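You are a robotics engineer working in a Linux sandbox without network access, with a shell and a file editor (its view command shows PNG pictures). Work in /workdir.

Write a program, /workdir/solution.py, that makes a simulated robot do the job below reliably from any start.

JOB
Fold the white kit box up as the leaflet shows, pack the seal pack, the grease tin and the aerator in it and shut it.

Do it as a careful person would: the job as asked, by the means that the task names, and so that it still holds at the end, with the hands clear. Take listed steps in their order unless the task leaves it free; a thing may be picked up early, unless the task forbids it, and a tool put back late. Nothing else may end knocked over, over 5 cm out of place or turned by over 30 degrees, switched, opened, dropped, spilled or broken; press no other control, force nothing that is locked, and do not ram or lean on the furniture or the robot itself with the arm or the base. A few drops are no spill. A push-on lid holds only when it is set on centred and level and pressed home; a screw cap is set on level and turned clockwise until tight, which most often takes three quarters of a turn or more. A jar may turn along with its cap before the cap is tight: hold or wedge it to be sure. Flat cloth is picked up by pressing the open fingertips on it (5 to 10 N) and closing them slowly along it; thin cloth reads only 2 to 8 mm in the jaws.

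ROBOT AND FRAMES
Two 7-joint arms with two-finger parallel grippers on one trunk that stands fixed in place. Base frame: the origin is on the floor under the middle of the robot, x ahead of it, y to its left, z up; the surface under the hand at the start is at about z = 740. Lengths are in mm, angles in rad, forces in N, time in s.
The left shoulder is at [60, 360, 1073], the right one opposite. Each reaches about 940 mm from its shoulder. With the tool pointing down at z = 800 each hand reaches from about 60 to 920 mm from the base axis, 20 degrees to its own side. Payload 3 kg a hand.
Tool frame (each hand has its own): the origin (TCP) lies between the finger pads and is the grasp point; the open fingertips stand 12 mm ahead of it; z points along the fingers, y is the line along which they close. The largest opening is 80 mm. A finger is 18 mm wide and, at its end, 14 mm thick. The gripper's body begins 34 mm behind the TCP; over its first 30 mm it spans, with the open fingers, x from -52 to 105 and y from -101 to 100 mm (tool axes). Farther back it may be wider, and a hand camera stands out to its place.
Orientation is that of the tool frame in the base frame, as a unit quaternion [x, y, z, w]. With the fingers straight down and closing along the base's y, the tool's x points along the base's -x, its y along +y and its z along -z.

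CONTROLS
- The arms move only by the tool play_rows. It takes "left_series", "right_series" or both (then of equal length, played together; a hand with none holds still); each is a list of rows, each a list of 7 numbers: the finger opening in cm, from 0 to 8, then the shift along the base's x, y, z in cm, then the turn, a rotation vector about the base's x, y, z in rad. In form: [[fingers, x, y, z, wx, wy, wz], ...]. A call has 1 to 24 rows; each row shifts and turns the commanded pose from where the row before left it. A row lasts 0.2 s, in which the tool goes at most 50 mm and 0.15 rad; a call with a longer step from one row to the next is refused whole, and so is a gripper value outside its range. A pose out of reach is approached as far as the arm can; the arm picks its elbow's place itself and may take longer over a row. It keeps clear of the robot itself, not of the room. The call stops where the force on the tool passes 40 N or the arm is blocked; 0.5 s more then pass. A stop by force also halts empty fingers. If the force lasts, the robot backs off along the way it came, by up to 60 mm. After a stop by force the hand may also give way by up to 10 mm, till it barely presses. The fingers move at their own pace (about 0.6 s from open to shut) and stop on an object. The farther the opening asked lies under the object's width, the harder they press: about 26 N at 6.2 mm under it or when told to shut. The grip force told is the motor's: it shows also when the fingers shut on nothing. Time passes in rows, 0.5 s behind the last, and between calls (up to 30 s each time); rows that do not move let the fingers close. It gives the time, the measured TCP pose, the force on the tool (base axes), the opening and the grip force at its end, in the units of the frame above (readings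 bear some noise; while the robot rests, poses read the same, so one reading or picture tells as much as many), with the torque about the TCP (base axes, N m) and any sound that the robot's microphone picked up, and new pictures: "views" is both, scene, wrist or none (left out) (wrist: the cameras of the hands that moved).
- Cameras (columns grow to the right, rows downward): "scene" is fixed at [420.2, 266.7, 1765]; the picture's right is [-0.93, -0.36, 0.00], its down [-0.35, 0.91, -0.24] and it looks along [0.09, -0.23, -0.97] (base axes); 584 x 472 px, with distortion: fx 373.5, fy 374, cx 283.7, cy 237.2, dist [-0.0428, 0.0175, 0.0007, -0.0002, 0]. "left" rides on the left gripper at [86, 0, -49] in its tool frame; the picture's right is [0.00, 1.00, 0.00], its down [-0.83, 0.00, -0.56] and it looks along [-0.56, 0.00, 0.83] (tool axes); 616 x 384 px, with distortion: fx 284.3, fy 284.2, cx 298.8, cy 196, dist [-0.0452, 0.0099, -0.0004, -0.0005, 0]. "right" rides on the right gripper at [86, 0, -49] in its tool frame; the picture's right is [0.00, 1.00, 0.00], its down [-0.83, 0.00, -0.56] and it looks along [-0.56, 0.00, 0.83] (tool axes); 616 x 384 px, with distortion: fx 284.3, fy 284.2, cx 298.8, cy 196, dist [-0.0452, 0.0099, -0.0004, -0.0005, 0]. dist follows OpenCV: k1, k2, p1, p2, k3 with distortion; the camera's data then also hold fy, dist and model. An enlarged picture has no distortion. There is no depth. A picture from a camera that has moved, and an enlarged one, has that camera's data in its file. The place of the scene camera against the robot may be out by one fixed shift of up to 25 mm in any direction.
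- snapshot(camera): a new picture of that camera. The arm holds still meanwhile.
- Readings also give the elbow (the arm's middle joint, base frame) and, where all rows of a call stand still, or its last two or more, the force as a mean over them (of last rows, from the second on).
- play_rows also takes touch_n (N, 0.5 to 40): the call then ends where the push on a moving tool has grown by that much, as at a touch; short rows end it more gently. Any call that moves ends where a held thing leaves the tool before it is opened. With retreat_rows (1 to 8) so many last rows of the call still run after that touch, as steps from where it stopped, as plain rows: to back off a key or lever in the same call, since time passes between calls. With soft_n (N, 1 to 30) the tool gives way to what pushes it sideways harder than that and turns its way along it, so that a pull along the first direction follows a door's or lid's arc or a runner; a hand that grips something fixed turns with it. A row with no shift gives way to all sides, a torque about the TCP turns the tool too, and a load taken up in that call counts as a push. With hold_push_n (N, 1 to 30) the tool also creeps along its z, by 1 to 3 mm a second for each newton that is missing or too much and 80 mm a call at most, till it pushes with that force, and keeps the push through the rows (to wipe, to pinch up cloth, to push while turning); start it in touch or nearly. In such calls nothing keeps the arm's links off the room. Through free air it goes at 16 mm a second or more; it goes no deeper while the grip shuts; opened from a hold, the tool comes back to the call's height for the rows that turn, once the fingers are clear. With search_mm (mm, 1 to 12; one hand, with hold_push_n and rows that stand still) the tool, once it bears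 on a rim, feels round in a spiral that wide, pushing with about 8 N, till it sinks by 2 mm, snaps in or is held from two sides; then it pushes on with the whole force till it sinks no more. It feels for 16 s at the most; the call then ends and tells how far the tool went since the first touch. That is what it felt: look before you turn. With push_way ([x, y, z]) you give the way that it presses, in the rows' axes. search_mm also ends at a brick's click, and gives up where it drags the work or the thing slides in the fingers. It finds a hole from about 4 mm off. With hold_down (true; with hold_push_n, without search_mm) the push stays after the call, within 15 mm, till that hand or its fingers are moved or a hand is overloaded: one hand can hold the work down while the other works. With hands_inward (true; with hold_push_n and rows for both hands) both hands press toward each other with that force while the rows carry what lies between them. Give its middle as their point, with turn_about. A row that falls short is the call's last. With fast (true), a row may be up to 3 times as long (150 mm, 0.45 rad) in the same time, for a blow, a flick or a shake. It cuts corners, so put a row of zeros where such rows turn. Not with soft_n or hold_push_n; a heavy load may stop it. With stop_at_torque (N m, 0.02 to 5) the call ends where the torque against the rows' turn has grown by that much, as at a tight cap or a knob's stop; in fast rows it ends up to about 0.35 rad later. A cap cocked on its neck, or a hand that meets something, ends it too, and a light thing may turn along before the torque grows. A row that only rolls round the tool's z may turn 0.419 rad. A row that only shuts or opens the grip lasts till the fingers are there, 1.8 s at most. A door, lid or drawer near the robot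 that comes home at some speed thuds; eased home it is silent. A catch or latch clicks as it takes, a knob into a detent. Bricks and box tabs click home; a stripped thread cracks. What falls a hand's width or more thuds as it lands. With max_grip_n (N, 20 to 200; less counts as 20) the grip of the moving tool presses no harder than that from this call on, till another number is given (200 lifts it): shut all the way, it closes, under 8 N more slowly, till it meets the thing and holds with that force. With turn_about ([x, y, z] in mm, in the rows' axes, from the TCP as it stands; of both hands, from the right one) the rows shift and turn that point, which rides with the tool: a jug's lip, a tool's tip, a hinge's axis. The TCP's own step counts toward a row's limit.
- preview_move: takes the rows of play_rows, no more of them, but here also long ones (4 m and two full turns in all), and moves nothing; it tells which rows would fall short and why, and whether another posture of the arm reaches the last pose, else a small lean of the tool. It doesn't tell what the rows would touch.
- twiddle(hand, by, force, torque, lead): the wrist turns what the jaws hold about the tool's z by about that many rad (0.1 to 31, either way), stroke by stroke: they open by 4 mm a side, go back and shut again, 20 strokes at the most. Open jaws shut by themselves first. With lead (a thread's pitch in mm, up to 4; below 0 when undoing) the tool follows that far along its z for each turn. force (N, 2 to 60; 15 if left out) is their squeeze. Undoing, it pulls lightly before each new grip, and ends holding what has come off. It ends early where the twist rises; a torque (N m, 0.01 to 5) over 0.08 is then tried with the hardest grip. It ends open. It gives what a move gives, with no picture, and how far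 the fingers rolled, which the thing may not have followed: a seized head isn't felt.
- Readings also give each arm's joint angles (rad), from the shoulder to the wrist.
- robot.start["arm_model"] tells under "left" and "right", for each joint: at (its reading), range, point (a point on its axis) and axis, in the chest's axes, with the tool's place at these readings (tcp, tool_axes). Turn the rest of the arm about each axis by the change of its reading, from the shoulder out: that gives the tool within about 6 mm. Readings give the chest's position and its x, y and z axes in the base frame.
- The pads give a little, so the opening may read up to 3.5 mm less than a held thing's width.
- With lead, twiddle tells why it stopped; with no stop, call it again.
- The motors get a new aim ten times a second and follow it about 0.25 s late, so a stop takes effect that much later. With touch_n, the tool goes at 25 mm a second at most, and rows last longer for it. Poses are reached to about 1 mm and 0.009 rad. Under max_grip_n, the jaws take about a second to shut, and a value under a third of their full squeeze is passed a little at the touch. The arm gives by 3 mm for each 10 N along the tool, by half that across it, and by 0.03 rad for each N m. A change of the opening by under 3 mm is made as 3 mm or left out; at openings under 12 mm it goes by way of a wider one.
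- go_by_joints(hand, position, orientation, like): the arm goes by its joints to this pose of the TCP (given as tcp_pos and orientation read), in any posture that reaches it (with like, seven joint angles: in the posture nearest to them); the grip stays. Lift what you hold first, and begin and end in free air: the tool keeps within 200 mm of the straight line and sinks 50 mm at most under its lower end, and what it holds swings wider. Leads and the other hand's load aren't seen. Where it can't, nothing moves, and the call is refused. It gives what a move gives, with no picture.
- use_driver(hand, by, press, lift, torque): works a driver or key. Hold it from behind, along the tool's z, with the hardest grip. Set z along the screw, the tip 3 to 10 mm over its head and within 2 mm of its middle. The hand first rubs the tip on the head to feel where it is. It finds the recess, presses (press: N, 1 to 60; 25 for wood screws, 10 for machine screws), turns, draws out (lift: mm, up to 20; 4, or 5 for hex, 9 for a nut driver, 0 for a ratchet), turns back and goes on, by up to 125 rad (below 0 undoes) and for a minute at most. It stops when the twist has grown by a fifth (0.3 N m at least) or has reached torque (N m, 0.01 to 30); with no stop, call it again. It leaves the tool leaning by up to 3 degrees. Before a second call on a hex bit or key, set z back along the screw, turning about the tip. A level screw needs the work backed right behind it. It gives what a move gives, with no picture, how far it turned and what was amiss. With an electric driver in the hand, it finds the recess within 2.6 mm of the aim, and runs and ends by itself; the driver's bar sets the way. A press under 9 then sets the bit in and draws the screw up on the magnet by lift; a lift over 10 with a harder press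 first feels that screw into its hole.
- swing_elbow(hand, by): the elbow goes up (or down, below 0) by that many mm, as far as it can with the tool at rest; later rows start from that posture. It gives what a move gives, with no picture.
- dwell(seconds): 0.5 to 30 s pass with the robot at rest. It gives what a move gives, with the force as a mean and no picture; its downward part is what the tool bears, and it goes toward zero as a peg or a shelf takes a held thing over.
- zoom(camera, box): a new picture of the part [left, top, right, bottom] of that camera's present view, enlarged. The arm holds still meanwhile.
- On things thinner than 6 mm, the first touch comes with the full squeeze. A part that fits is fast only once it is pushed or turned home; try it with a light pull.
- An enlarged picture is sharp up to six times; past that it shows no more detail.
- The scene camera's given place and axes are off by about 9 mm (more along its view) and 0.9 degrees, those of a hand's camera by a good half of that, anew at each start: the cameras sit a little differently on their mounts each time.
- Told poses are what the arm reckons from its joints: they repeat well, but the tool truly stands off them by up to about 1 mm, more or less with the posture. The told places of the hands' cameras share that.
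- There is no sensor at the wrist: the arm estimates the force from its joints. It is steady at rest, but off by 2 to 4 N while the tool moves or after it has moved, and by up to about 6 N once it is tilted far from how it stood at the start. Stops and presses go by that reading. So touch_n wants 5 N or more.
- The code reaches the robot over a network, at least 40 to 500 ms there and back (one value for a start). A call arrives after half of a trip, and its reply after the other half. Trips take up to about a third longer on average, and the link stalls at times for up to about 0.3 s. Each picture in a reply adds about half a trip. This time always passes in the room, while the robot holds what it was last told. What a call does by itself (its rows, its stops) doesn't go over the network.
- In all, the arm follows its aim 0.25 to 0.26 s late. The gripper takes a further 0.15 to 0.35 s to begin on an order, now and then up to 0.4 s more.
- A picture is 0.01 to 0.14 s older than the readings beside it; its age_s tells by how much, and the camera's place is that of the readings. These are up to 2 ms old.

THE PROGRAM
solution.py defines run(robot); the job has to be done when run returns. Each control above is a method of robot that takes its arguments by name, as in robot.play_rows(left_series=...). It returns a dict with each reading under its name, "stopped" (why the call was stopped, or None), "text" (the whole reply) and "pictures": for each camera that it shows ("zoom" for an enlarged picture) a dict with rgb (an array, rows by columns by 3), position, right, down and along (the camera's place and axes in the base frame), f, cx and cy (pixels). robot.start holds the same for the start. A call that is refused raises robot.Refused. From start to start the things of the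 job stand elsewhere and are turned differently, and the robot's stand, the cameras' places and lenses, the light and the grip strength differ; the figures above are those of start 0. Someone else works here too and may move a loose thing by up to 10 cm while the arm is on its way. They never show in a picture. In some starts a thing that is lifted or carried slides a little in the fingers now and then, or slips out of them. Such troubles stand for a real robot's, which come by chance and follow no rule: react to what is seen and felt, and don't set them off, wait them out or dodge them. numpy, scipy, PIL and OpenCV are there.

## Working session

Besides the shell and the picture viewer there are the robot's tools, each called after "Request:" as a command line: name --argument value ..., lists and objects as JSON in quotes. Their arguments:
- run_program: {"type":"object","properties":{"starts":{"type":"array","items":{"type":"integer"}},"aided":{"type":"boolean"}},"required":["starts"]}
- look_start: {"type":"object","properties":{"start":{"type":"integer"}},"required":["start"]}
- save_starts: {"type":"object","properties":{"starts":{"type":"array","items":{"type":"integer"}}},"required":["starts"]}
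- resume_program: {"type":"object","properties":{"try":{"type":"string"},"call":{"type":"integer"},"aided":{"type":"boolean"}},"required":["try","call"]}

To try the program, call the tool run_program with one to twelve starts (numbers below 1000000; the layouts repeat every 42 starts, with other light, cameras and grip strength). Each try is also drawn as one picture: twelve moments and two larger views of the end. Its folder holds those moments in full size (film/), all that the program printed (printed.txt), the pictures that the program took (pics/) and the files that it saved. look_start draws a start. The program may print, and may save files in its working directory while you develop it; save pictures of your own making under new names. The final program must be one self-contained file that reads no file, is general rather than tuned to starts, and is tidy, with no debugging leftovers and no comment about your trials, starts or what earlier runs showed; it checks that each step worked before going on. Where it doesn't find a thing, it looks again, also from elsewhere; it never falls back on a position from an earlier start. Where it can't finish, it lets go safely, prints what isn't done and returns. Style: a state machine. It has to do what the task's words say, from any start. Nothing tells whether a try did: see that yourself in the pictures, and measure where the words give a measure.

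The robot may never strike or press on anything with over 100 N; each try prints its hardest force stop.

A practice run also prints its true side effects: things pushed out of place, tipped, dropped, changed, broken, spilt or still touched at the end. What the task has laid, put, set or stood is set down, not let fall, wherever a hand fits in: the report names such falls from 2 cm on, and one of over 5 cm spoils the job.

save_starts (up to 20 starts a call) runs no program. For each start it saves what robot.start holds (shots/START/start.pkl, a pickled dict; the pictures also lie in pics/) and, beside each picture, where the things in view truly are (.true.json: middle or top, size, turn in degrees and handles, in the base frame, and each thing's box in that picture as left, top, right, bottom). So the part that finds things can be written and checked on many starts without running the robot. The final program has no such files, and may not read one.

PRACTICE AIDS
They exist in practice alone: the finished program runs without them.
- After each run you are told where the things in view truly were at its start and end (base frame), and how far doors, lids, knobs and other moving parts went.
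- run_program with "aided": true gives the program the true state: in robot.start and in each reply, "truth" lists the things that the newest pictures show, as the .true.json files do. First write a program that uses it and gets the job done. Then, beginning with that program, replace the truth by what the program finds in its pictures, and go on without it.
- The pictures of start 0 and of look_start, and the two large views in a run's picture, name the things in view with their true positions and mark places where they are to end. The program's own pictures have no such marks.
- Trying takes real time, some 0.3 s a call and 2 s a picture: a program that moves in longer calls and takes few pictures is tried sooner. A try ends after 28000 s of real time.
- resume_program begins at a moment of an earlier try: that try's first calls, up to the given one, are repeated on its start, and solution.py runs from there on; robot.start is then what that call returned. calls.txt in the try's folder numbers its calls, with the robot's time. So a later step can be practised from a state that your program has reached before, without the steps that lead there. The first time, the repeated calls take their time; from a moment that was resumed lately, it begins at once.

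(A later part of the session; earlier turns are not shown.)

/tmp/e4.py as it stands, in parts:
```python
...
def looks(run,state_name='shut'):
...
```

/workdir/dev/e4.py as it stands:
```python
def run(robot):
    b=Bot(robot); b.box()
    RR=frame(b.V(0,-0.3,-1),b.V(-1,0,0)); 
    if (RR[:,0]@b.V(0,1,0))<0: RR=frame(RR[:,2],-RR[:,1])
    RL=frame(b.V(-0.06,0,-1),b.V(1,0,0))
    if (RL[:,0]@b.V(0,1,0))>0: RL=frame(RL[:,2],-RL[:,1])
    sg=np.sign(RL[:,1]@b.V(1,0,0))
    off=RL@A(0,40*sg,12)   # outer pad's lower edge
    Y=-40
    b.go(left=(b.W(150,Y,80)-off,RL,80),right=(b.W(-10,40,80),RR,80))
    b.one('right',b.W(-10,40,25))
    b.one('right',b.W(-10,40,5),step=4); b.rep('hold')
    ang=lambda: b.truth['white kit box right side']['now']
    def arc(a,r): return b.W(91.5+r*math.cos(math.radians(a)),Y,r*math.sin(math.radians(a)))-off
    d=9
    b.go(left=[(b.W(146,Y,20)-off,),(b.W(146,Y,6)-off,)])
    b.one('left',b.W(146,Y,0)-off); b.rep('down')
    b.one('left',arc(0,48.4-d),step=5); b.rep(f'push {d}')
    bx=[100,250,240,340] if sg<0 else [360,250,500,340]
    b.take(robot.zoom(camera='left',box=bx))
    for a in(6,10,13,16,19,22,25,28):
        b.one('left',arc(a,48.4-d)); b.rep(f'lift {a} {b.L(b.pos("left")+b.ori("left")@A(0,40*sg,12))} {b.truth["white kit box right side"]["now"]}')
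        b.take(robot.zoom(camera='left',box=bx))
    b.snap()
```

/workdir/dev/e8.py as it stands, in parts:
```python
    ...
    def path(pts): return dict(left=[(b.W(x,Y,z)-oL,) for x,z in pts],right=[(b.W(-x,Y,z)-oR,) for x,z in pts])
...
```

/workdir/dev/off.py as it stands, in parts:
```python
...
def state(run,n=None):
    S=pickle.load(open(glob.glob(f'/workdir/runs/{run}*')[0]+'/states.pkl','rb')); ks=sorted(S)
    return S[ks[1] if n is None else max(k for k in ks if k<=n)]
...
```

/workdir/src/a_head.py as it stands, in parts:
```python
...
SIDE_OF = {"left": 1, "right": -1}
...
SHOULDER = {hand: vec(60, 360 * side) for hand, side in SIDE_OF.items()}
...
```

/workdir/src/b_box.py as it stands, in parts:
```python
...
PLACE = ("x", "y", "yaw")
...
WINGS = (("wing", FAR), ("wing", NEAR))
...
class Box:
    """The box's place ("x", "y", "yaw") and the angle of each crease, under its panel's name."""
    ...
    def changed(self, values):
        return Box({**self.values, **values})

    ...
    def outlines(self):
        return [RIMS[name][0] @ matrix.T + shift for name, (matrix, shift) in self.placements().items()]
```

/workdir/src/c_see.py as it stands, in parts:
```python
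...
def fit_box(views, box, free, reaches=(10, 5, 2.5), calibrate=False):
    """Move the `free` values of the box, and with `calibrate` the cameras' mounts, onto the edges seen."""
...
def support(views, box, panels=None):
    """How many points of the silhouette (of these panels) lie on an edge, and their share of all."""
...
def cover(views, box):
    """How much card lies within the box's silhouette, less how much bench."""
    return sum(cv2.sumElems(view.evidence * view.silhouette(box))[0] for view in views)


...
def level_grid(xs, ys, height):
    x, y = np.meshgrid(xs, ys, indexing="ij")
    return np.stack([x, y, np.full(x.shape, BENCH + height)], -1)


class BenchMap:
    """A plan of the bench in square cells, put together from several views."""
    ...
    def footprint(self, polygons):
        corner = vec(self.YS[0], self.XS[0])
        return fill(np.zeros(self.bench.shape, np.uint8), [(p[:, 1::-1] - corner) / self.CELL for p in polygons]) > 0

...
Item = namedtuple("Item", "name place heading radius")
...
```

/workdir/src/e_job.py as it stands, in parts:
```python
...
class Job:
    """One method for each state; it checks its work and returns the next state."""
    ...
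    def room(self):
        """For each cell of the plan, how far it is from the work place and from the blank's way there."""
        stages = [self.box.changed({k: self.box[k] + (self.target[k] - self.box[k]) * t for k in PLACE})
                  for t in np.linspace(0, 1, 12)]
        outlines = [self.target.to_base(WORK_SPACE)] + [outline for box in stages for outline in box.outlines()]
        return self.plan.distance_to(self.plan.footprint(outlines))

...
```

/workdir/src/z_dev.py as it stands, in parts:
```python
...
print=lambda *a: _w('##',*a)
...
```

```bash
cd /workdir; cat dev/off.py; echo ------; cat /tmp/e4.py; echo -----; cat src/z_dev.py; echo ----; cat lg.py; cat src/res.py; ls; ls -d runs/* 2>/dev/null | tail -30
```

```text
import sys,json,glob,numpy as np,cv2,os,pickle
exec(compile(''.join(open('/workdir/src/'+f).read() for f in('a_head.py','b_box.py','c_see.py','d_arms.py','e_job.py')),'sol','exec'))
np.set_printoptions(precision=1,suppress=True,linewidth=200)
def pic(f):
    j=json.load(open(f[:-4]+'.json')); j['rgb']=cv2.imread(f)[...,::-1]; return j
def pics(run): return [f for f in sorted(glob.glob(glob.glob(f'/workdir/runs/{run}*')[0]+'/pics/*.png')) if '/000_' not in f]
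def view(f,m): return View('left' if 'left' in os.path.basename(f) else 'right',pic(f),m)
def state(run,n=None):
    S=pickle.load(open(glob.glob(f'/workdir/runs/{run}*')[0]+'/states.pkl','rb')); ks=sorted(S)
    return S[ks[1] if n is None else max(k for k in ks if k<=n)]
def draw(v,box):
    im=np.clip(v.rgb,0,255).astype(np.uint8)[...,::-1].copy()
    for o in box.outlines():
        al=np.linspace(o,np.roll(o,-1,0),4,endpoint=False,axis=1).reshape(-1,3); cv2.polylines(im,[np.int32(np.clip(v.project(al)[0],-3000,3000)*16)],True,(255,120,0),1,cv2.LINE_AA,4)
    for p in v.edges(box,2.5).pixels: cv2.circle(im,tuple(np.int32(np.round(p))),1,(0,0,255),-1)
    return im
------
exec(open('/workdir/dev/off.py').read())
import re
def looks(run,state_name='shut'):
    L=open(f'/workdir/runs/{run}/log.txt').read().split('\n'); C=open(f'/workdir/runs/{run}/calls.txt').read().split('\n'); P=pics(run); out=[]
    for i,l in enumerate(L):
        if l.startswith('>> '+state_name):
            n=int(l.split()[3]); k=sum('snapshot' in c for c in C[:n]); st=state(run,n)
            j=next((j for j in range(i+1,len(L)) if L[j].startswith(('= LOC','>>'))),None)
            if j is None or L[j].startswith('>>'): continue
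            tr={}
            for x in L[:j]: tr.update(re.findall(r' (bw|lid|flap|lw|rw)=(-?\d+)',x))
            out.append((n,st,[view(f,st['mounts']) for f in P[k:k+2]],tr))
    return out
if __name__=='__main__':
    ims=[]
    for run,k in (('084_start44',1),('084_start44',2),('084_start53',2)):
        n,st,vs,tr=looks(run)[k]; print(tr)
        ims.append(np.hstack([np.clip(v.rgb,0,255).astype(np.uint8)[:300,100:520,::-1] for v in vs]))
    cv2.imwrite('/workdir/m0.png',np.vstack(ims))
-----

# ======================= development wrappers
import inspect as _ins, time as _time
np.set_printoptions(precision=1,suppress=True,linewidth=200)
_log=open('log.txt','w'); _q=open('q.txt','w'); _T={}; _J=[]
def _w(*a): _log.write(' '.join(str(x) for x in a)+'\n'); _log.flush()
print=lambda *a: _w('##',*a)
_SHORT={'back wall':'bw','lid':'lid','right back ear':'rbe','right lid wing':'rw','left back ear':'lbe','left lid wing':'lw','lid flap':'flap','right side':'rs','left side':'ls','right front ear':'rfe','left front ear':'lfe','inner wall':'iw','front wall':'fw','wall top':'wt'}
_call=Arms.call; _last={}
def _call2(s,control,**k):
    try: r=_call(s,control,**k)
    except Trouble as e: _w('REFUSED',e); raise
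    s.n=getattr(s,'n',0)+1
    fs=[f for f in _ins.stack(0)[1:] if 'self' in f.frame.f_locals and isinstance(f.frame.f_locals['self'],Job) and f.function[0]!='_']
    tag='<'.join(f.function for f in fs[:2])+(f':{fs[0].lineno}' if fs else '')
    for t in r.get('truth') or []: _T[t['name']]=t
    ch=''
    for n,t in _T.items():
        if 'now' in t and n[14:] in _SHORT:
            if abs(t['now']-_last.get(n,0))>=1.5: ch+=f" {_SHORT[n[14:]]}={t['now']:.0f}"; _last[n]=t['now']
        elif n in ITEMS or n=='white kit box':
            v=vec(*t['centre'],t['tilt']/3)
            if n not in _last or np.abs(v-_last[n]).max()>2.5: ch+=f" {n.split()[-1]}@{v[0]:.0f},{v[1]:.0f},{v[2]:.0f}/{t['yaw']:.0f}/{t['tilt']}"; _last[n]=v
    j=_J[0]; B=j.box.axes if j.box else np.eye(3); hs=(j.fore,j.aft) if j.box else ('left','right')
    o=' '.join('%s[%.0f %.0f %.0f]g%.1f'%(c,*(s.force(h)@B),s.gap(h)) for c,h in zip('FA',hs))
    x=''.join(' !'+l[:260] for l in r['text'].split('\n') if 'out of reach' in l or l.startswith('heard'))
    if control=='play_rows': _q.write(repr((s.n,tag,[list(map(float,s.readings[h+'_joint angles'])) for h in SIDE_OF],'meet' in r['text']))+'\n'); _q.flush()
    if control!='snapshot' or ch: _w(s.n,tag,o,ch,('STOP '+r['stopped'][:150]) if r.get('stopped') else '',x)
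    return r
Arms.call=_call2
_init=Job.__init__
def _init2(s,robot): _J[:]=[s]; _init(s,robot)
Job.__init__=_init2
def _err(box):
    t=_T.get('white kit box')
    if not t: return ''
    return 'err '+str(box.to_box(vec(*t['centre']))[:2])+' %.1f'%((t['yaw']-box['yaw']+180)%360-180)
def _short(box): return ' '.join(f"{k if isinstance(k,str) else k[0]+''.join('-+'[i>0] for i in k[1:])}={v:.1f}" for k,v in box.values.items() if k[0]!='ear' and not (k in('front','top','inner') and v in(0,90)))
_loc=Job.locate
def _loc2(s,*a,**k):
    v=_loc(s,*a,**k); _w('= LOCATE',_short(s.box),'sup %d %.2f'%support(v,s.box),_err(s.box)); return v
Job.locate=_loc2
_ct=Job.choose_target
def _ct2(s):
    t=_ct(s); _w('= SURVEY',_short(s.box),_err(s.box),'edge',s.plan.edge,'depth',s.plan.depth(t['y']-260,t['y']+260),'target',t['x'],{h[0]:m*vec(1,1,1,57,57,57) for h,m in s.arms.mounts.items()},[(i.place,i.heading and round(i.heading)) for i in s.items.values()]); return t
Job.choose_target=_ct2
_si=Job.sight
def _si2(s,name,hand):
    m=_si(s,name,hand); t=_T.get(name); i=s.items[name]
    _w('= SIGHT',name,m and round(m,1),i.place,*(['err',i.place-t['centre'][:2],i.heading and round((i.heading-t['yaw']+90)%180-90,1)] if t else [])); return m
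Job.sight=_si2
import pickle as _pk, zlib as _z
_saved={}
def _save(s):
    _saved[getattr(s.arms,'n',0)]=dict(box=s.box and s.box.values,mounts={h:m.copy() for h,m in s.arms.mounts.items()},items={n:tuple(i) for n,i in s.items.items()},
      rest={k:_pk.loads(_pk.dumps(v)) for k,v in s.__dict__.items() if k not in('arms','box','plan','target','items') and not callable(v)},target=s.target and s.target.values,
      aim={h:tuple(p) for h,p in s.arms.aim.items()},plan=s.plan and (s.plan.edge,_z.compress(_pk.dumps(s.plan.top))))
    _pk.dump(_saved,open('states.pkl','wb'))
def _wrap(name):
    f=getattr(Job,name)
    def g(s):
        _w('>>',name,'at',getattr(s.arms,'n',0),'clock',s.arms.readings.get('clock')); _save(s); return f(s)
    g.__name__=name; setattr(Job,name,g)
for _n in STATES: _wrap(_n)
def _resume():
    i=Job.__init__
    def init(s,robot):
        i(s,robot); r=_RES; s.arms.n=_N
        s.box=Box(r['box']); s.target=Box(r['target']); s.arms.mounts.update(r['mounts']); s.items={n:Item(*v) for n,v in r['items'].items()}; s.__dict__.update(r['rest'])
        s.plan=BenchMap.__new__(BenchMap); s.plan.points=level_grid(BenchMap.XS,BenchMap.YS,1)[...,:2]; s.plan.edge=r['plan'][0]; s.plan.top=_pk.loads(_z.decompress(r['plan'][1])); s.plan.bench=s.plan.top; s.plan.tall=~s.plan.top&(s.plan.points[...,0]>s.plan.edge+150)&(abs(s.plan.points[...,1])<480)
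        for h,p in r['aim'].items(): s.arms.aim[h]=s.arms.aim[h]._replace(gap=p[2])
        s.survey=getattr(s,_STATE)
        if _STATE=='exp':
            def exp():
                try: return Job.exp(s)
                except Trouble as e: _w('## exp:',e)
            s.survey=exp
    Job.__init__=init
----
"""lg.py run [-c ctx] [-s state,..] [-n starts,..] [-g regex] : condensed logs"""
import sys,glob,re
a=sys.argv[1:]
def opt(k,d=None):
    if k in a: i=a.index(k); v=a[i+1]; del a[i:i+2]; return v
    return d
ctx=int(opt('-c',1)); st=opt('-s'); ns=opt('-n'); g=opt('-g'); W=int(opt('-w',170)); mx=int(opt('-m',14))
R=sorted((d for d in glob.glob('/workdir/runs/*') if int(d.split('/')[-1].split('_')[0]) in map(int,a)),key=lambda d:(d.split('_')[0],int(d.split('start')[-1])))
if ns: R=[d for d in R if d.split('start')[-1] in ns.split(',')]
def sq(l):
    for x,y in ((r' +',' '),(r'\[ ','['),(r' \]',']'),('array',''),(r'-0([ \]])',r'0\1'),(r'g(79|80)\.\d',''),(r'; the commanded pose.*',''),(r'\(the readings.*',''),(r'out of reach, approached as far as the arm can: row \d+ \(','OOR '),(r' \(1 is at the shoulder\)',''),('the force on the tool passed its limit at','F'),('stopped in ','')): l=re.sub(x,y,l)
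    return l.rstrip()[:W]
for d in R:
    try: L=open(d+'/log.txt').read().split('\n')
    except FileNotFoundError: L=[]
    cur=None; show=set(); seq=[]; oor=None
    for i,l in enumerate(L):
        if l.startswith('>>'): cur=l.split()[1]; seq.append(cur)
        if st or g:
            if (not st or cur in st.split(',')) and (not g or re.search(g,l)): show.add(i)
            continue
        if l.startswith('##') and ':' in l and 'Not done' not in l: show|=set(range(max(0,i-ctx),i+1))
        if l.startswith(('## Not','REFUSED')) or ('STOP' in l and 'as much as' not in l and 'left the tool' not in l): show.add(i)
        if 'out of reach' in l and l[0].isdigit() and l.split()[1]!=oor: show.add(i); oor=l.split()[1]
    ok=any('folded, packed' in l for l in L)
    print('==',d.split('/')[-1],'OK' if ok else 'FAIL',' '.join(f'{s}*{seq.count(s)}' for s in dict.fromkeys(seq) if seq.count(s)>{'sides':4,'pack':4,'shut':3,'clear':4}.get(s,1)))
    show=sorted(show)
    for i in (show if st or g else show[:mx]): print(sq(L[i]))
    try: print(open(d+'/printed.txt').read()[-800:],end='')
    except FileNotFoundError: pass
"""python3 res.py RUN[_startN] CALL STATE [extra.py] : build solution.py that resumes in STATE with the knowledge saved at or before CALL"""
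import sys,pickle,glob,os,subprocess,base64
run,call,state=sys.argv[1],int(sys.argv[2]),sys.argv[3]
d=glob.glob(f'/workdir/runs/{int(run):03d}_*')[0] if run.isdigit() else '/workdir/runs/'+run
S=pickle.load(open(d+'/states.pkl','rb')); k=max(n for n in S if n<=call); print(d,'state of call',k)
open('/tmp/resume.py','w').write(f'''
import base64 as _b
_RES=_pk.loads(_b.b64decode({base64.b64encode(pickle.dumps(S[k]))!r})); _STATE={state!r}; _N={call}
_resume()
''')
subprocess.run(['/workdir/src/mk.sh','z_dev.py',*sys.argv[4:],'/tmp/resume.py'])
__pycache__
dev
geo.py
lg.py
m0.png
m1.png
mont.py
pics
pl.sh
pr.sh
runs
shots
solution.py
src
start0
summ.py
runs/071_start22
runs/072_start27
runs/073_start27
runs/074_start25
runs/075_start25
runs/076_start17
runs/077_start25
runs/078_start12
runs/078_start17
runs/078_start22
runs/078_start25
runs/078_start27
runs/078_start31
runs/079_start31
runs/080_start31
runs/081_start31
runs/082_start31
runs/083_start31
runs/084_start42
runs/084_start43
runs/084_start44
runs/084_start45
runs/084_start46
runs/084_start48
runs/084_start49
runs/084_start50
runs/084_start51
runs/084_start52
runs/084_start53
runs/084_start55
```

```bash
cd /workdir; cat > /tmp/e5.py <<'E'
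exec(open('/tmp/e4.py').read().split("if __name__")[0])
import time
ST=[{"back": back, "lid": lid, "flap": flap, **dict.fromkeys(WINGS, wing)} for back, lid, flap, wing in (
    (28, 18, 55, 60), (58, 35, 55, 65), (82, 45, 55, 86), (84, 56, 55, 87),
    (86, 65, 50, 88),(86, 72, 45, 88), (87, 78, 50, 88), (87, 82, 80, 88),(87.5, 87, 86, 88), (87.5, 92.5, 88, 88))]
for d in sorted(glob.glob('/workdir/runs/084*')+glob.glob('/workdir/runs/078*')):
    run=os.path.basename(d)
    try: LL=looks(run)
    except Exception as e: print(run,'err',e); continue
    for n,st,vs,tr in LL[1:4]:
        box=Box(st['box']); sc=[];sp=[]
        for s in ST[2:]:
            b=fit_box(vs,box.changed(s),PLACE,reaches=(10,5,2.5))
            sc.append(cover(vs,b)); sp.append(support(vs,b)[0])
        print(run[-7:],n,tr.get('bw'),tr.get('lid'),tr.get('flap'),np.int32((np.array(sc)-max(sc))/100),np.array(sp))
E
python3 /tmp/e5.py
```

```text
start12 425 86 73 43 [-256 -130  -42    0  -78 -106 -128 -133] [ 83 154 198 277 142 134 129 128]
start12 440 88 92 87 [-348 -242 -170 -122  -67  -25   -5    0] [116 140 162 165 145 195 256 198]
start12 458 88 95 85 [-372 -237 -165 -117  -61  -24  -10    0] [107 142 146 165 216 200 240 197]
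start22 415 86 74 44 [-162  -96  -35    0  -62  -86 -110 -113] [130 189 227 314 151 175 164 166]
start22 430 88 93 87 [-224 -177 -135 -101  -60  -23    0   -3] [135 177 189 210 176 218 268 225]
start25 389 87 73 43 [-240 -120  -40    0  -59  -87 -107 -109] [156 172 224 352 170 182 183 186]
start25 404 87 93 87 [-299 -211 -146 -103  -61  -20   -6    0] [150 182 197 227 174 227 285 240]
start27 354 87 73 43 [-205 -101  -26    0  -60  -91 -114 -118] [120 171 226 307 150 163 156 159]
start27 368 87 93 87 [-275 -197 -142 -105  -62  -23    0   -4] [147 188 201 217 174 228 286 240]
start27 386 87 95 84 [-286 -193 -140 -105  -59  -23    0   -3] [148 178 208 217 206 228 274 235]
start42 381 86 73 44 [-188 -101  -30    0  -66  -89 -112 -113] [136 169 215 321 156 177 167 173]
start42 397 86 93 86 [-250 -189 -138 -104  -61  -24    0   -4] [154 183 193 204 180 241 288 236]
start42 415 86 95 84 [-261 -187 -137 -103  -59  -24    0   -6] [150 188 204 228 206 227 270 229]
start44 359 87 72 43 [-236 -127  -44    0  -68  -95 -118 -121] [134 175 206 319 173 155 159 160]
start44 374 87 93 87 [-298 -225 -160 -114  -66  -23   -3    0] [136 178 186 206 167 225 262 222]
start45 446 86 73 44 [-253 -130  -45    0  -61  -96 -118 -123] [124 174 205 320 141 163 171 165]
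start45 460 86 92 87 [-320 -229 -162 -115  -65  -21   -6    0] [153 191 196 207 189 231 276 241]
start45 478 89 95 85 [-340 -228 -156 -110  -59  -19   -9    0] [163 180 192 196 197 212 268 215]
start46 392 88 72 43 [-247 -122  -36    0  -69 -106 -129 -131] [ 72 112 148 214 120 131 136 127]
start46 407 87 93 87 [-352 -234 -163 -115  -63  -25   -6    0] [120 139 157 166 148 200 255 200]
start46 424 88 95 85 [-360 -227 -157 -112  -59  -22  -10    0] [137 164 199 201 213 206 259 211]
start48 362 86 73 44 [-269 -133  -47    0  -71  -94 -120 -123] [138 180 212 320 170 176 157 156]
start48 377 87 93 87 [-339 -233 -164 -115  -61  -22   -6    0] [139 171 171 187 155 220 274 225]
start48 395 87 95 85 [-355 -233 -161 -114  -60  -22  -10    0] [149 164 195 195 220 202 261 224]
start49 392 88 72 44 [-263 -128  -44    0  -60  -97 -116 -120] [111 138 197 314 174 177 167 168]
start49 406 88 93 87 [-335 -234 -162 -116  -62  -24   -6    0] [138 161 179 191 179 221 272 212]
start50 407 86 72 44 [-210 -109  -33    0  -63  -94 -114 -116] [107 150 210 284 157 139 141 140]
start50 422 86 93 87 [-280 -194 -136  -97  -53  -14   -5    0] [151 179 178 194 175 222 236 218]
start50 437 86 88 100 [-289 -194 -136  -97  -51  -13   -7    0] [140 165 161 176 164 191 206 169]
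start51 396 86 73 43 [-214 -113  -36    0  -62  -87 -114 -117] [107 186 195 298 137 129 144 143]
start51 410 87 94 86 [-289 -209 -144 -101  -56  -18   -6    0] [144 206 182 203 143 201 256 203]
start51 425 87 88 100 [-293 -212 -149 -105  -58  -18   -4    0] [144 183 186 194 166 222 284 239]
start52 428 86 72 44 [-208 -103  -26    0  -68  -98 -116 -121] [138 183 220 291 145 166 152 148]
start52 443 86 93 87 [-297 -212 -152 -109  -60  -22   -2    0] [156 189 204 215 179 226 280 237]
start53 379 86 73 46 [-276 -123  -40    0  -62  -90 -113 -116] [148 192 231 303 157 178 171 174]
start53 394 86 93 87 [-337 -212 -147 -105  -56  -21   -5    0] [147 185 193 213 195 226 278 236]
start55 426 90 69 43 [-200 -112  -39    0  -49  -77  -98 -101] [111 144 212 302 191 167 167 166]
start55 441 88 92 88 [-270 -203 -140 -103  -59  -20   -3    0] [152 191 213 223 190 228 282 235]
```

```bash
cd /workdir; grep -l "carry" runs/*/log.txt | wc -l; grep -h "left the tool" runs/*/log.txt | awk '{print $2}' | sed 's/:[0-9]*//' | sort | uniq -c | sort -rn; grep -h "^## " runs/0[6-8]*/log.txt | cut -c1-90 | sed 's/[0-9]\+/N/g' | sort | uniq -c | sort -rn | head -40; grep -h -o "heard[^!]*" runs/*/log.txt | sed 's/[0-9.]\+/N/g' | sort | uniq -c | sort -rn | head
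```

```text
30
     22 pinch<lock_inner_wall
     15 roll_inner_wall<front_wall
      3 front_wall
      2 pack
      2 carry<pack
      2 F[0
      1 F[-2
     27 ## The box is folded, packed and shut.
     16 ## while letting go: a pose was out of reach
      8 ## shut: a pose was out of reach
      5 ## front_wall: the front wall's tabs did not click home
      4 ## sides: stopped in row N (left hand): the force on the tool passed its limit at N N (th
      4 ## shut: stopped in row N (left hand): the arm was blocked (upper arm on the other arm); t
      4 ## place: the box did not get to its working place
      4 ## Not done: front_wall, back_wall, wings, flap, pack, tuck_wings, tuck_flap, inspect
      3 ## tuck_wings: the box was not found
      3 ## tuck_wings: the box has been moved
      3 ## pack: the aerator has been moved
      3 ## front_wall: the front wall is not between the fingers
      3 ## Not done: tuck_wings, tuck_flap, inspect
      3 ## Not done: shut, tuck_wings, tuck_flap
      2 ## tuck_wings: the front wall is not between the fingers
      2 ## tuck_wings: stopped in row N (right hand): the force on the tool passed its limit at N
      2 ## sides: stopped in row N (right hand): the force on the tool passed its limit at N N (t
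      2 ## pack: the seal pack has been moved
      2 ## front_wall: stopped in row N (right hand): the force on the tool passed its limit at N
      2 ## front_wall: stopped in row N (left hand): the held thing left the tool; the commanded p
      2 ## front_wall: stopped in row N (left hand): the force on the tool passed its limit at N 
      2 ## exp: stopped in row N (left hand): the force on the tool passed its limit at N N (the
      2 ## Not done: front_wall, back_wall, wings, flap, pack, shut, tuck_wings, tuck_flap
      1 ## tuck_wings: stopped in row N (left hand): the force on the tool passed its limit at N 
      1 ## tuck_wings: stopped in row N (left hand): the force on the tool passed its limit at N
      1 ## tuck_flap: a pose was out of reach
      1 ## sides: stopped in row N (right hand): the force on the tool passed its limit at N N (
      1 ## pack: stopped in row N (right hand): the held thing left the tool; the commanded pose i
      1 ## pack: stopped in row N (left hand): the held thing left the tool; the commanded pose i
      1 ## front_wall: stopped in row N (right hand): the held thing left the tool; the commanded 
      1 ## exp: stopped in row N (right hand): the force on the tool passed its limit at N N (th
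      1 ## exp: stopped in row N (left hand): the force on the tool passed its limit at N N (the 
      1 ## ears: a pose was out of reach
      1 ## clear: stopped in row N (left hand): the force on the tool changed by as much as was as
      1 ## back_wall: the right hand could not reach a pose
      1 ## Not done: sides, ears, front_wall, back_wall, wings, flap, pack, tuck_wings, tuck_flap,
      1 ## Not done: pack, tuck_wings, tuck_flap, inspect
      1 ## Not done: ears, front_wall, back_wall, wings, flap, pack, tuck_wings, tuck_flap, inspec
      1 ## Not done: clear, place, sides, ears, front_wall, back_wall, wings, flap, pack, tuck_win
      1 ## Not done: clear, place, sides, ears, front_wall, back_wall, wings, flap, pack, shut, tu
     25 heard: click, click
      1 heard'] heard: click, click
      1 heard'] chest axes: [[N, N, N], [N, N, N], [N, N, N]]
      1 heard'] chest axes: [[N, N, N], [N, N, N], [-N, N, N]]
      1 heard', 'left_mean force', 'right_mean force'] chest axes: [[N, N, N], [N, N, N], [N, N, N]]
      1 heard', 'left_mean force', 'right_mean force'] chest axes: [[N, -N, N], [N, N, N], [N, -N, N]]
```

```bash
cd /workdir; python3 lg.py 84 -n 43 -g 'SURVEY|SIGHT|##|>>' | head -30; python3 lg.py 84 -g 'SURVEY' -w 260
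```

```text
== 084_start43 FAIL clear*20
>> survey at 0 clock 0.0
= SURVEY x=628.4 y=-44.9 yaw=161.5 err [-0. 1.2] -0.5 edge 452.0 depth 900.0 target 560.0 {'l': ([-1.1, -0. , 17.9, -0.1, 0.3, -0.3]), 'r': ([-4.2, -2.3, -6.8, 0.1, 0.2, 
>> clear at 12 clock 11.8
= SIGHT seal pack 0.5 [648.2 267.9] err [-0.8 -0.1] 0.1
= SIGHT seal pack 51.2 [696.1 249.6] err [-4.9 1.6] 0.8
= SIGHT seal pack 28.3 [722.4 239.3] err [-0.6 0.3] 0.6
= SIGHT seal pack 0.2 [722.7 239.3] err [-0.3 0.3] 0.4
= SIGHT seal pack 0.6 [722.1 239.4] err [-0.9 0.4] 0.2
>> clear at 31 clock 42.6
= SIGHT seal pack 2.4 [622.2 436.8] err [0.2 -0.2] 0.9
= SIGHT seal pack 0.9 [621.5 437.3] err [-0.5 0.3] 0.7
>> clear at 44 clock 59.5
= SIGHT seal pack 1.3 [621. 436.8] err [0. -0.2] 1.0
= SIGHT seal pack 0.9 [620.2 437.2] err [-0.8 0.2] 0.9
>> clear at 57 clock 75.8
= SIGHT seal pack 1.0 [620.9 436.5] err [-0.1 0.5] 0.2
= SIGHT seal pack 0.8 [620. 436.6] err [-1. 0.6] 0.5
>> clear at 70 clock 92.0
= SIGHT seal pack 1.6 [621.6 436.2] err [-0.4 0.2] 0.8
= SIGHT seal pack 0.7 [621. 436.5] err [-1. 0.5] 0.6
>> clear at 83 clock 108.6
= SIGHT seal pack 0.4 [620.3 436.2] err [0.3 0.2] -0.1
= SIGHT seal pack 1.0 [619.3 436.4] err [-0.7 0.4] -0.3
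>> clear at 96 clock 125.8
= SIGHT seal pack 0.6 [620.6 436.2] err [-0.4 0.2] 0.9
= SIGHT seal pack 0.5 [620.1 436.2] err [-0.9 0.2] 1.0
>> clear at 109 clock 142.9
= SIGHT seal pack 1.3 [621.1 436.5] err [-0.9 0.5] -0.2
= SIGHT seal pack 0.2 [620.9 436.4] err [-1.1 0.4] 0.3
== 084_start42 OK shut*4 tuck_wings*2
= SURVEY x=691.6 y=-13.8 yaw=172.9 err [0.6 1.2] 0.1 edge 500.0 depth 904.0 target 590 {'l': ([-1.6, 0.7, -7.9, -0.5, -0. , 0.]), 'r': ([0.1, 3.1, 1.8, 0.4, -0. , -0.1])} [(([561.9, 464.]), 175), (([721.6, 252.8]), None), (([536., -172.]), None)]
== 084_start43 FAIL clear*20
= SURVEY x=628.4 y=-44.9 yaw=161.5 err [-0. 1.2] -0.5 edge 452.0 depth 900.0 target 560.0 {'l': ([-1.1, -0. , 17.9, -0.1, 0.3, -0.3]), 'r': ([-4.2, -2.3, -6.8, 0.1, 0.2, 0.1])} [(([647.7, 268.1]), 162), (([485. , 305.6]), None), (([781.5, -409.5]), None)]
== 084_start44 FAIL shut*7 tuck_wings*2
= SURVEY x=688.8 y=-108.9 yaw=187.8 err [-1.1 2.] 0.2 edge 452.0 depth 892.0 target 560.0 {'l': ([-2.4, -3.4, -5.3, 0.3, 0.3, -0.5]), 'r': ([0.7, -0.3, 11.1, 0.1, -0. , -0.2])} [(([556.3, 267.4]), 72), (([640.4, 284.7]), None), (([559.3, -416.1]), None)]
== 084_start45 OK place*2 front_wall*2 shut*4 tuck_wings*2
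= SURVEY x=600.3 y=180.4 yaw=149.7 err [-0.1 0.5] 0.3 edge 452.0 depth 880.0 target 560.0 {'l': ([-3.3, -8.7, 5.2, -0.2, -0.1, 0.6]), 'r': ([1. , -2.5, 6.7, 0.4, -0.7, 0.1])} [(([775.6, 538.]), 46), (([657. , 398.8]), None), (([561.8, -252.2]), None)]
== 084_start46 OK shut*4 tuck_wings*2
= SURVEY x=517.1 y=80.2 yaw=203.8 err [-0.2 0.1] 0.2 edge 352.0 depth 792.0 target 555 {'l': ([-0.7, -0.9, 8.1, -0.4, -0.1, 0.]), 'r': ([-2.6, 1.2, 7.8, -0.1, 0. , -0.3])} [(([665.7, 530.6]), 8), (([415. , 506.9]), None), (([403. , -198.4]), None)]
== 084_start48 OK shut*4 tuck_wings*2
= SURVEY x=524.7 y=42.9 yaw=187.8 err [0.3 -0.1] 0.2 edge 400.0 depth 760.0 target 518.0 {'l': ([0.2, 2.2, 7.1, 0.5, -0.1, 0.1]), 'r': ([3.8, 3.5, 8.7, -0.4, -0. , 0.])} [(([567.6, 426.7]), -27), (([675.7, 370.2]), None), (([580., -482.]), None)]
== 084_start49 OK 
= SURVEY x=623.4 y=139.6 yaw=167.1 err [-0.4 -0.3] -0.1 edge 404.0 depth 844.0 target 572.0 {'l': ([5.1, -5.4, -3.1, -0.4, -0.1, 0.3]), 'r': ([-0.4, 2.5, 10.2, -0.2, -0.4, 0.5])} [(([453.9, 487.7]), 36), (([449.9, 265.3]), None), (([442.4, -300.2]), None)]
== 084_start50 OK sides*5 shut*6 tuck_wings*3 tuck_flap*2
= SURVEY x=627.5 y=99.4 yaw=169.4 err [-0.5 0.5] 0.6 edge 404.0 depth 864.0 target 572.0 {'l': ([2.7, 1.5, -7.5, 0.1, 0. , 0.2]), 'r': ([7.3, 3.2, -3.1, 0.1, -0.2, 0.1])} [(([445.7, 217.2]), -24), (([628.1, 373.2]), None), (([706.4, -381.]), None)]
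== 084_start51 FAIL place*2 shut*8 tuck_flap*3
= SURVEY x=665.4 y=47.5 yaw=142.5 err [0.2 -0.8] 0.5 edge 448.0 depth 860.0 target 556.0 {'l': ([-1.1, -2.5, -4.1, 0.4, 0.3, 0.5]), 'r': ([-3.7, -1.5, 3.1, -0.3, 0.4, 0.])} [(([527.5, 421.9]), 77), (([657. , 385.7]), None), (([608. , -470.4]), None)]
== 084_start52 OK place*2
= SURVEY x=654.7 y=19.4 yaw=159.5 err [0.1 -0.7] 0.5 edge 500.0 depth 852.0 target 590 {'l': ([3.2, -1.7, -1.3, 0.4, -0.3, 0.1]), 'r': ([5. , 0.5, 9.7, -0.1, 0.3, 0.5])} [(([602. , 354.8]), 73), (([774.5, 291.7]), None), (([573.8, -473.8]), None)]
== 084_start53 OK 
= SURVEY x=704.6 y=147.5 yaw=185.8 err [1.2 1.6] 0.2 edge 448.0 depth 868.0 target 556.0 {'l': ([3.9, -5.8, 12.6, 0.2, 0.5, -0.2]), 'r': ([4.3, -4.2, -3.1, 0. , 0.3, -0.])} [(([530.3, 413.7]), 26), (([524.3, 521.2]), None), (([505.5, -279.]), None)]
== 084_start55 FAIL place*2 shut*7 tuck_wings*2
= SURVEY x=626.4 y=113.6 yaw=155.0 err [1.3 1.2] -0.0 edge 448.0 depth 824.0 target 556.0 {'l': ([-1. , -2.2, -10.6, -0.3, 0.4, 0.4]), 'r': ([1.3, -1.8, -3.9, 0.3, -0.1, 0.1])} [(([749.4, 383.9]), 72), (([500.9, 445.5]), None), (([679., -328.]), None)]
```

```bash
cd /workdir; for f in $(grep -l "carry<pack.*left the tool" runs/*/log.txt); do echo $f; grep -B6 -A10 "carry<pack.*left the tool" $f | cut -c1-200; done; grep -l "^[0-9]* pack.*left the tool" runs/*/log.txt
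```

```text
runs/068_start25/log.txt
= SIGHT seal pack 1.6 [447.3 459.2] err [0.3 1.2] -0.2
261 pick<pack:1256 F[-3 1 -1]g79.8 A[-1 -0 -1]g79.8   
= SIGHT seal pack 0.7 [447.9 459. ] err [0.9 1. ] 0.4
263 pick<pack:1269 F[-3 3 0]g68.9 A[-1 0 -0]g79.8   
264 pick<pack:1270 F[-3 1 2]g68.9 A[-1 0 -1]g79.8   
265 pick<pack:1272 F[-3 1 1]g43.7 A[-1 0 -1]g79.8   
266 carry<pack:1285 F[-4 -0 0]g34.2 A[0 0 0]g79.8  pack@508,220,750/-100/0 STOP stopped in row 17 (left hand): the held thing left the tool; the commanded pose is now the measured one 
## pack: stopped in row 17 (left hand): the held thing left the tool; the commanded pose is now the measured one
267 let_go:1404 F[-3 2 0]g34.2 A[1 0 -1]g79.8  STOP stopped in row 9 (left hand): the force on the tool changed by as much as was asked; the commanded pose now lies on the row's line, as far along as 
268 let_go:1409 F[-3 2 0]g34.2 A[0 0 -1]g79.8   
269 draw_back<let_go:1125 F[-3 2 -0]g34.2 A[-1 1 0]g79.8   
270 let_go:1409 F[-3 2 -0]g56.3 A[-1 0 0]g79.8   
271 draw_back<let_go:1125 F[-2 -0 -0]g56.3 A[-1 0 -1]g79.8   
272 let_go:1413 F[-2 -0 0]g56.3 A[-0 -1 -0]g79.8   
273 let_go:1413 F[-3 2 -2]g56.3 A[-0 -1 0]g79.8   
274 let_go:1414 F[-4 2 -1]g80.1 A[-0 -1 1]g79.8   
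>> pack at 274 clock 558.1
runs/078_start22/log.txt
= SIGHT aerator 0.2 [ 729.6 -415.1] err [-1.4 -1.1] None
347 pick<pack:1326 F[-0 1 -0]g79.9 A[1 -1 -1]g79.9   
= SIGHT aerator 0.8 [ 729.1 -415.9] err [-1.9 -1.9] None
349 pick<pack:1339 F[-0 0 -0]g48.1 A[1 -1 -1]g79.9   
350 pick<pack:1340 F[0 1 1]g48.1 A[1 -1 -1]g79.9   
351 pick<pack:1342 F[0 1 1]g23.2 A[1 -1 -1]g79.9   
352 carry<pack:1355 F[0 0 -1]g13.8 A[0 -1 -1]g79.9  aerator@768,-365,750/85/180 STOP stopped in row 9 (right hand): the held thing left the tool; the commanded pose is now the measured one 
## pack: stopped in row 9 (right hand): the held thing left the tool; the commanded pose is now the measured one
353 let_go:1487 F[-1 1 -1]g13.5 A[0 -1 -1]g79.9   
354 let_go:1492 F[-1 1 -1]g13.5 A[0 -1 -1]g79.9   
355 draw_back<let_go:1195 F[-2 1 -0]g13.5 A[1 -2 -0]g79.9   
356 let_go:1492 F[-2 1 -0]g35.4 A[1 -2 0]g79.9   
357 draw_back<let_go:1195 F[-0 2 -0]g35.4 A[1 -2 0]g79.9   
358 let_go:1496 F[-1 2 -2]g35.4 A[1 -0 -2]g79.9   
359 let_go:1496 F[0 2 -1]g35.4 A[1 1 -1]g79.9   
360 let_go:1497 F[0 1 -0]g79.4 A[1 1 -1]g79.9   
>> pack at 360 clock 651.6
```

```bash
cd /workdir; cat > /tmp/e6.py <<'E'
exec(open('/workdir/dev/off.py').read())
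import zlib
def job(run,n):
    r=state(run,n); s=Job.__new__(Job)
    s.box=Box(r['box']); s.target=Box(r['target']); s.items={n:Item(*v) for n,v in r['items'].items()}; s.__dict__.update(r['rest'])
    s.plan=BenchMap.__new__(BenchMap); s.plan.points=level_grid(BenchMap.XS,BenchMap.YS,1)[...,:2]; s.plan.edge=r['plan'][0]; s.plan.top=pickle.loads(zlib.decompress(r['plan'][1])); s.plan.bench=s.plan.top; s.plan.tall=~s.plan.top&(s.plan.points[...,0]>s.plan.edge+150)&(abs(s.plan.points[...,1])<480)
    return s
if __name__=='__main__':
  ims=[]
  for run in ('084_start43','084_start44','084_start55'):
    s=job(run,12); im=np.zeros(s.plan.top.shape+(3,),np.uint8); im[s.plan.top]=(60,90,130); im[(s.room()<1)]+=np.uint8((80,80,0))
    im[s.plan.footprint(s.box.outlines())]=220
    for it in s.items.values(): im[np.linalg.norm(s.plan.points-it.place,axis=-1)<it.radius]=(0,255,0)
    for h in SIDE_OF: im[abs(np.linalg.norm(s.plan.points-SHOULDER[h],axis=-1)-700)<2]=(0,0,255)
    ims.append(cv2.resize(im[::-1,::-1],None,fx=2,fy=2,interpolation=cv2.INTER_NEAREST)[60:400])
  cv2.imwrite('/workdir/m0.png',np.vstack(ims))
E
python3 /tmp/e6.py
```

```text
(no output)
```

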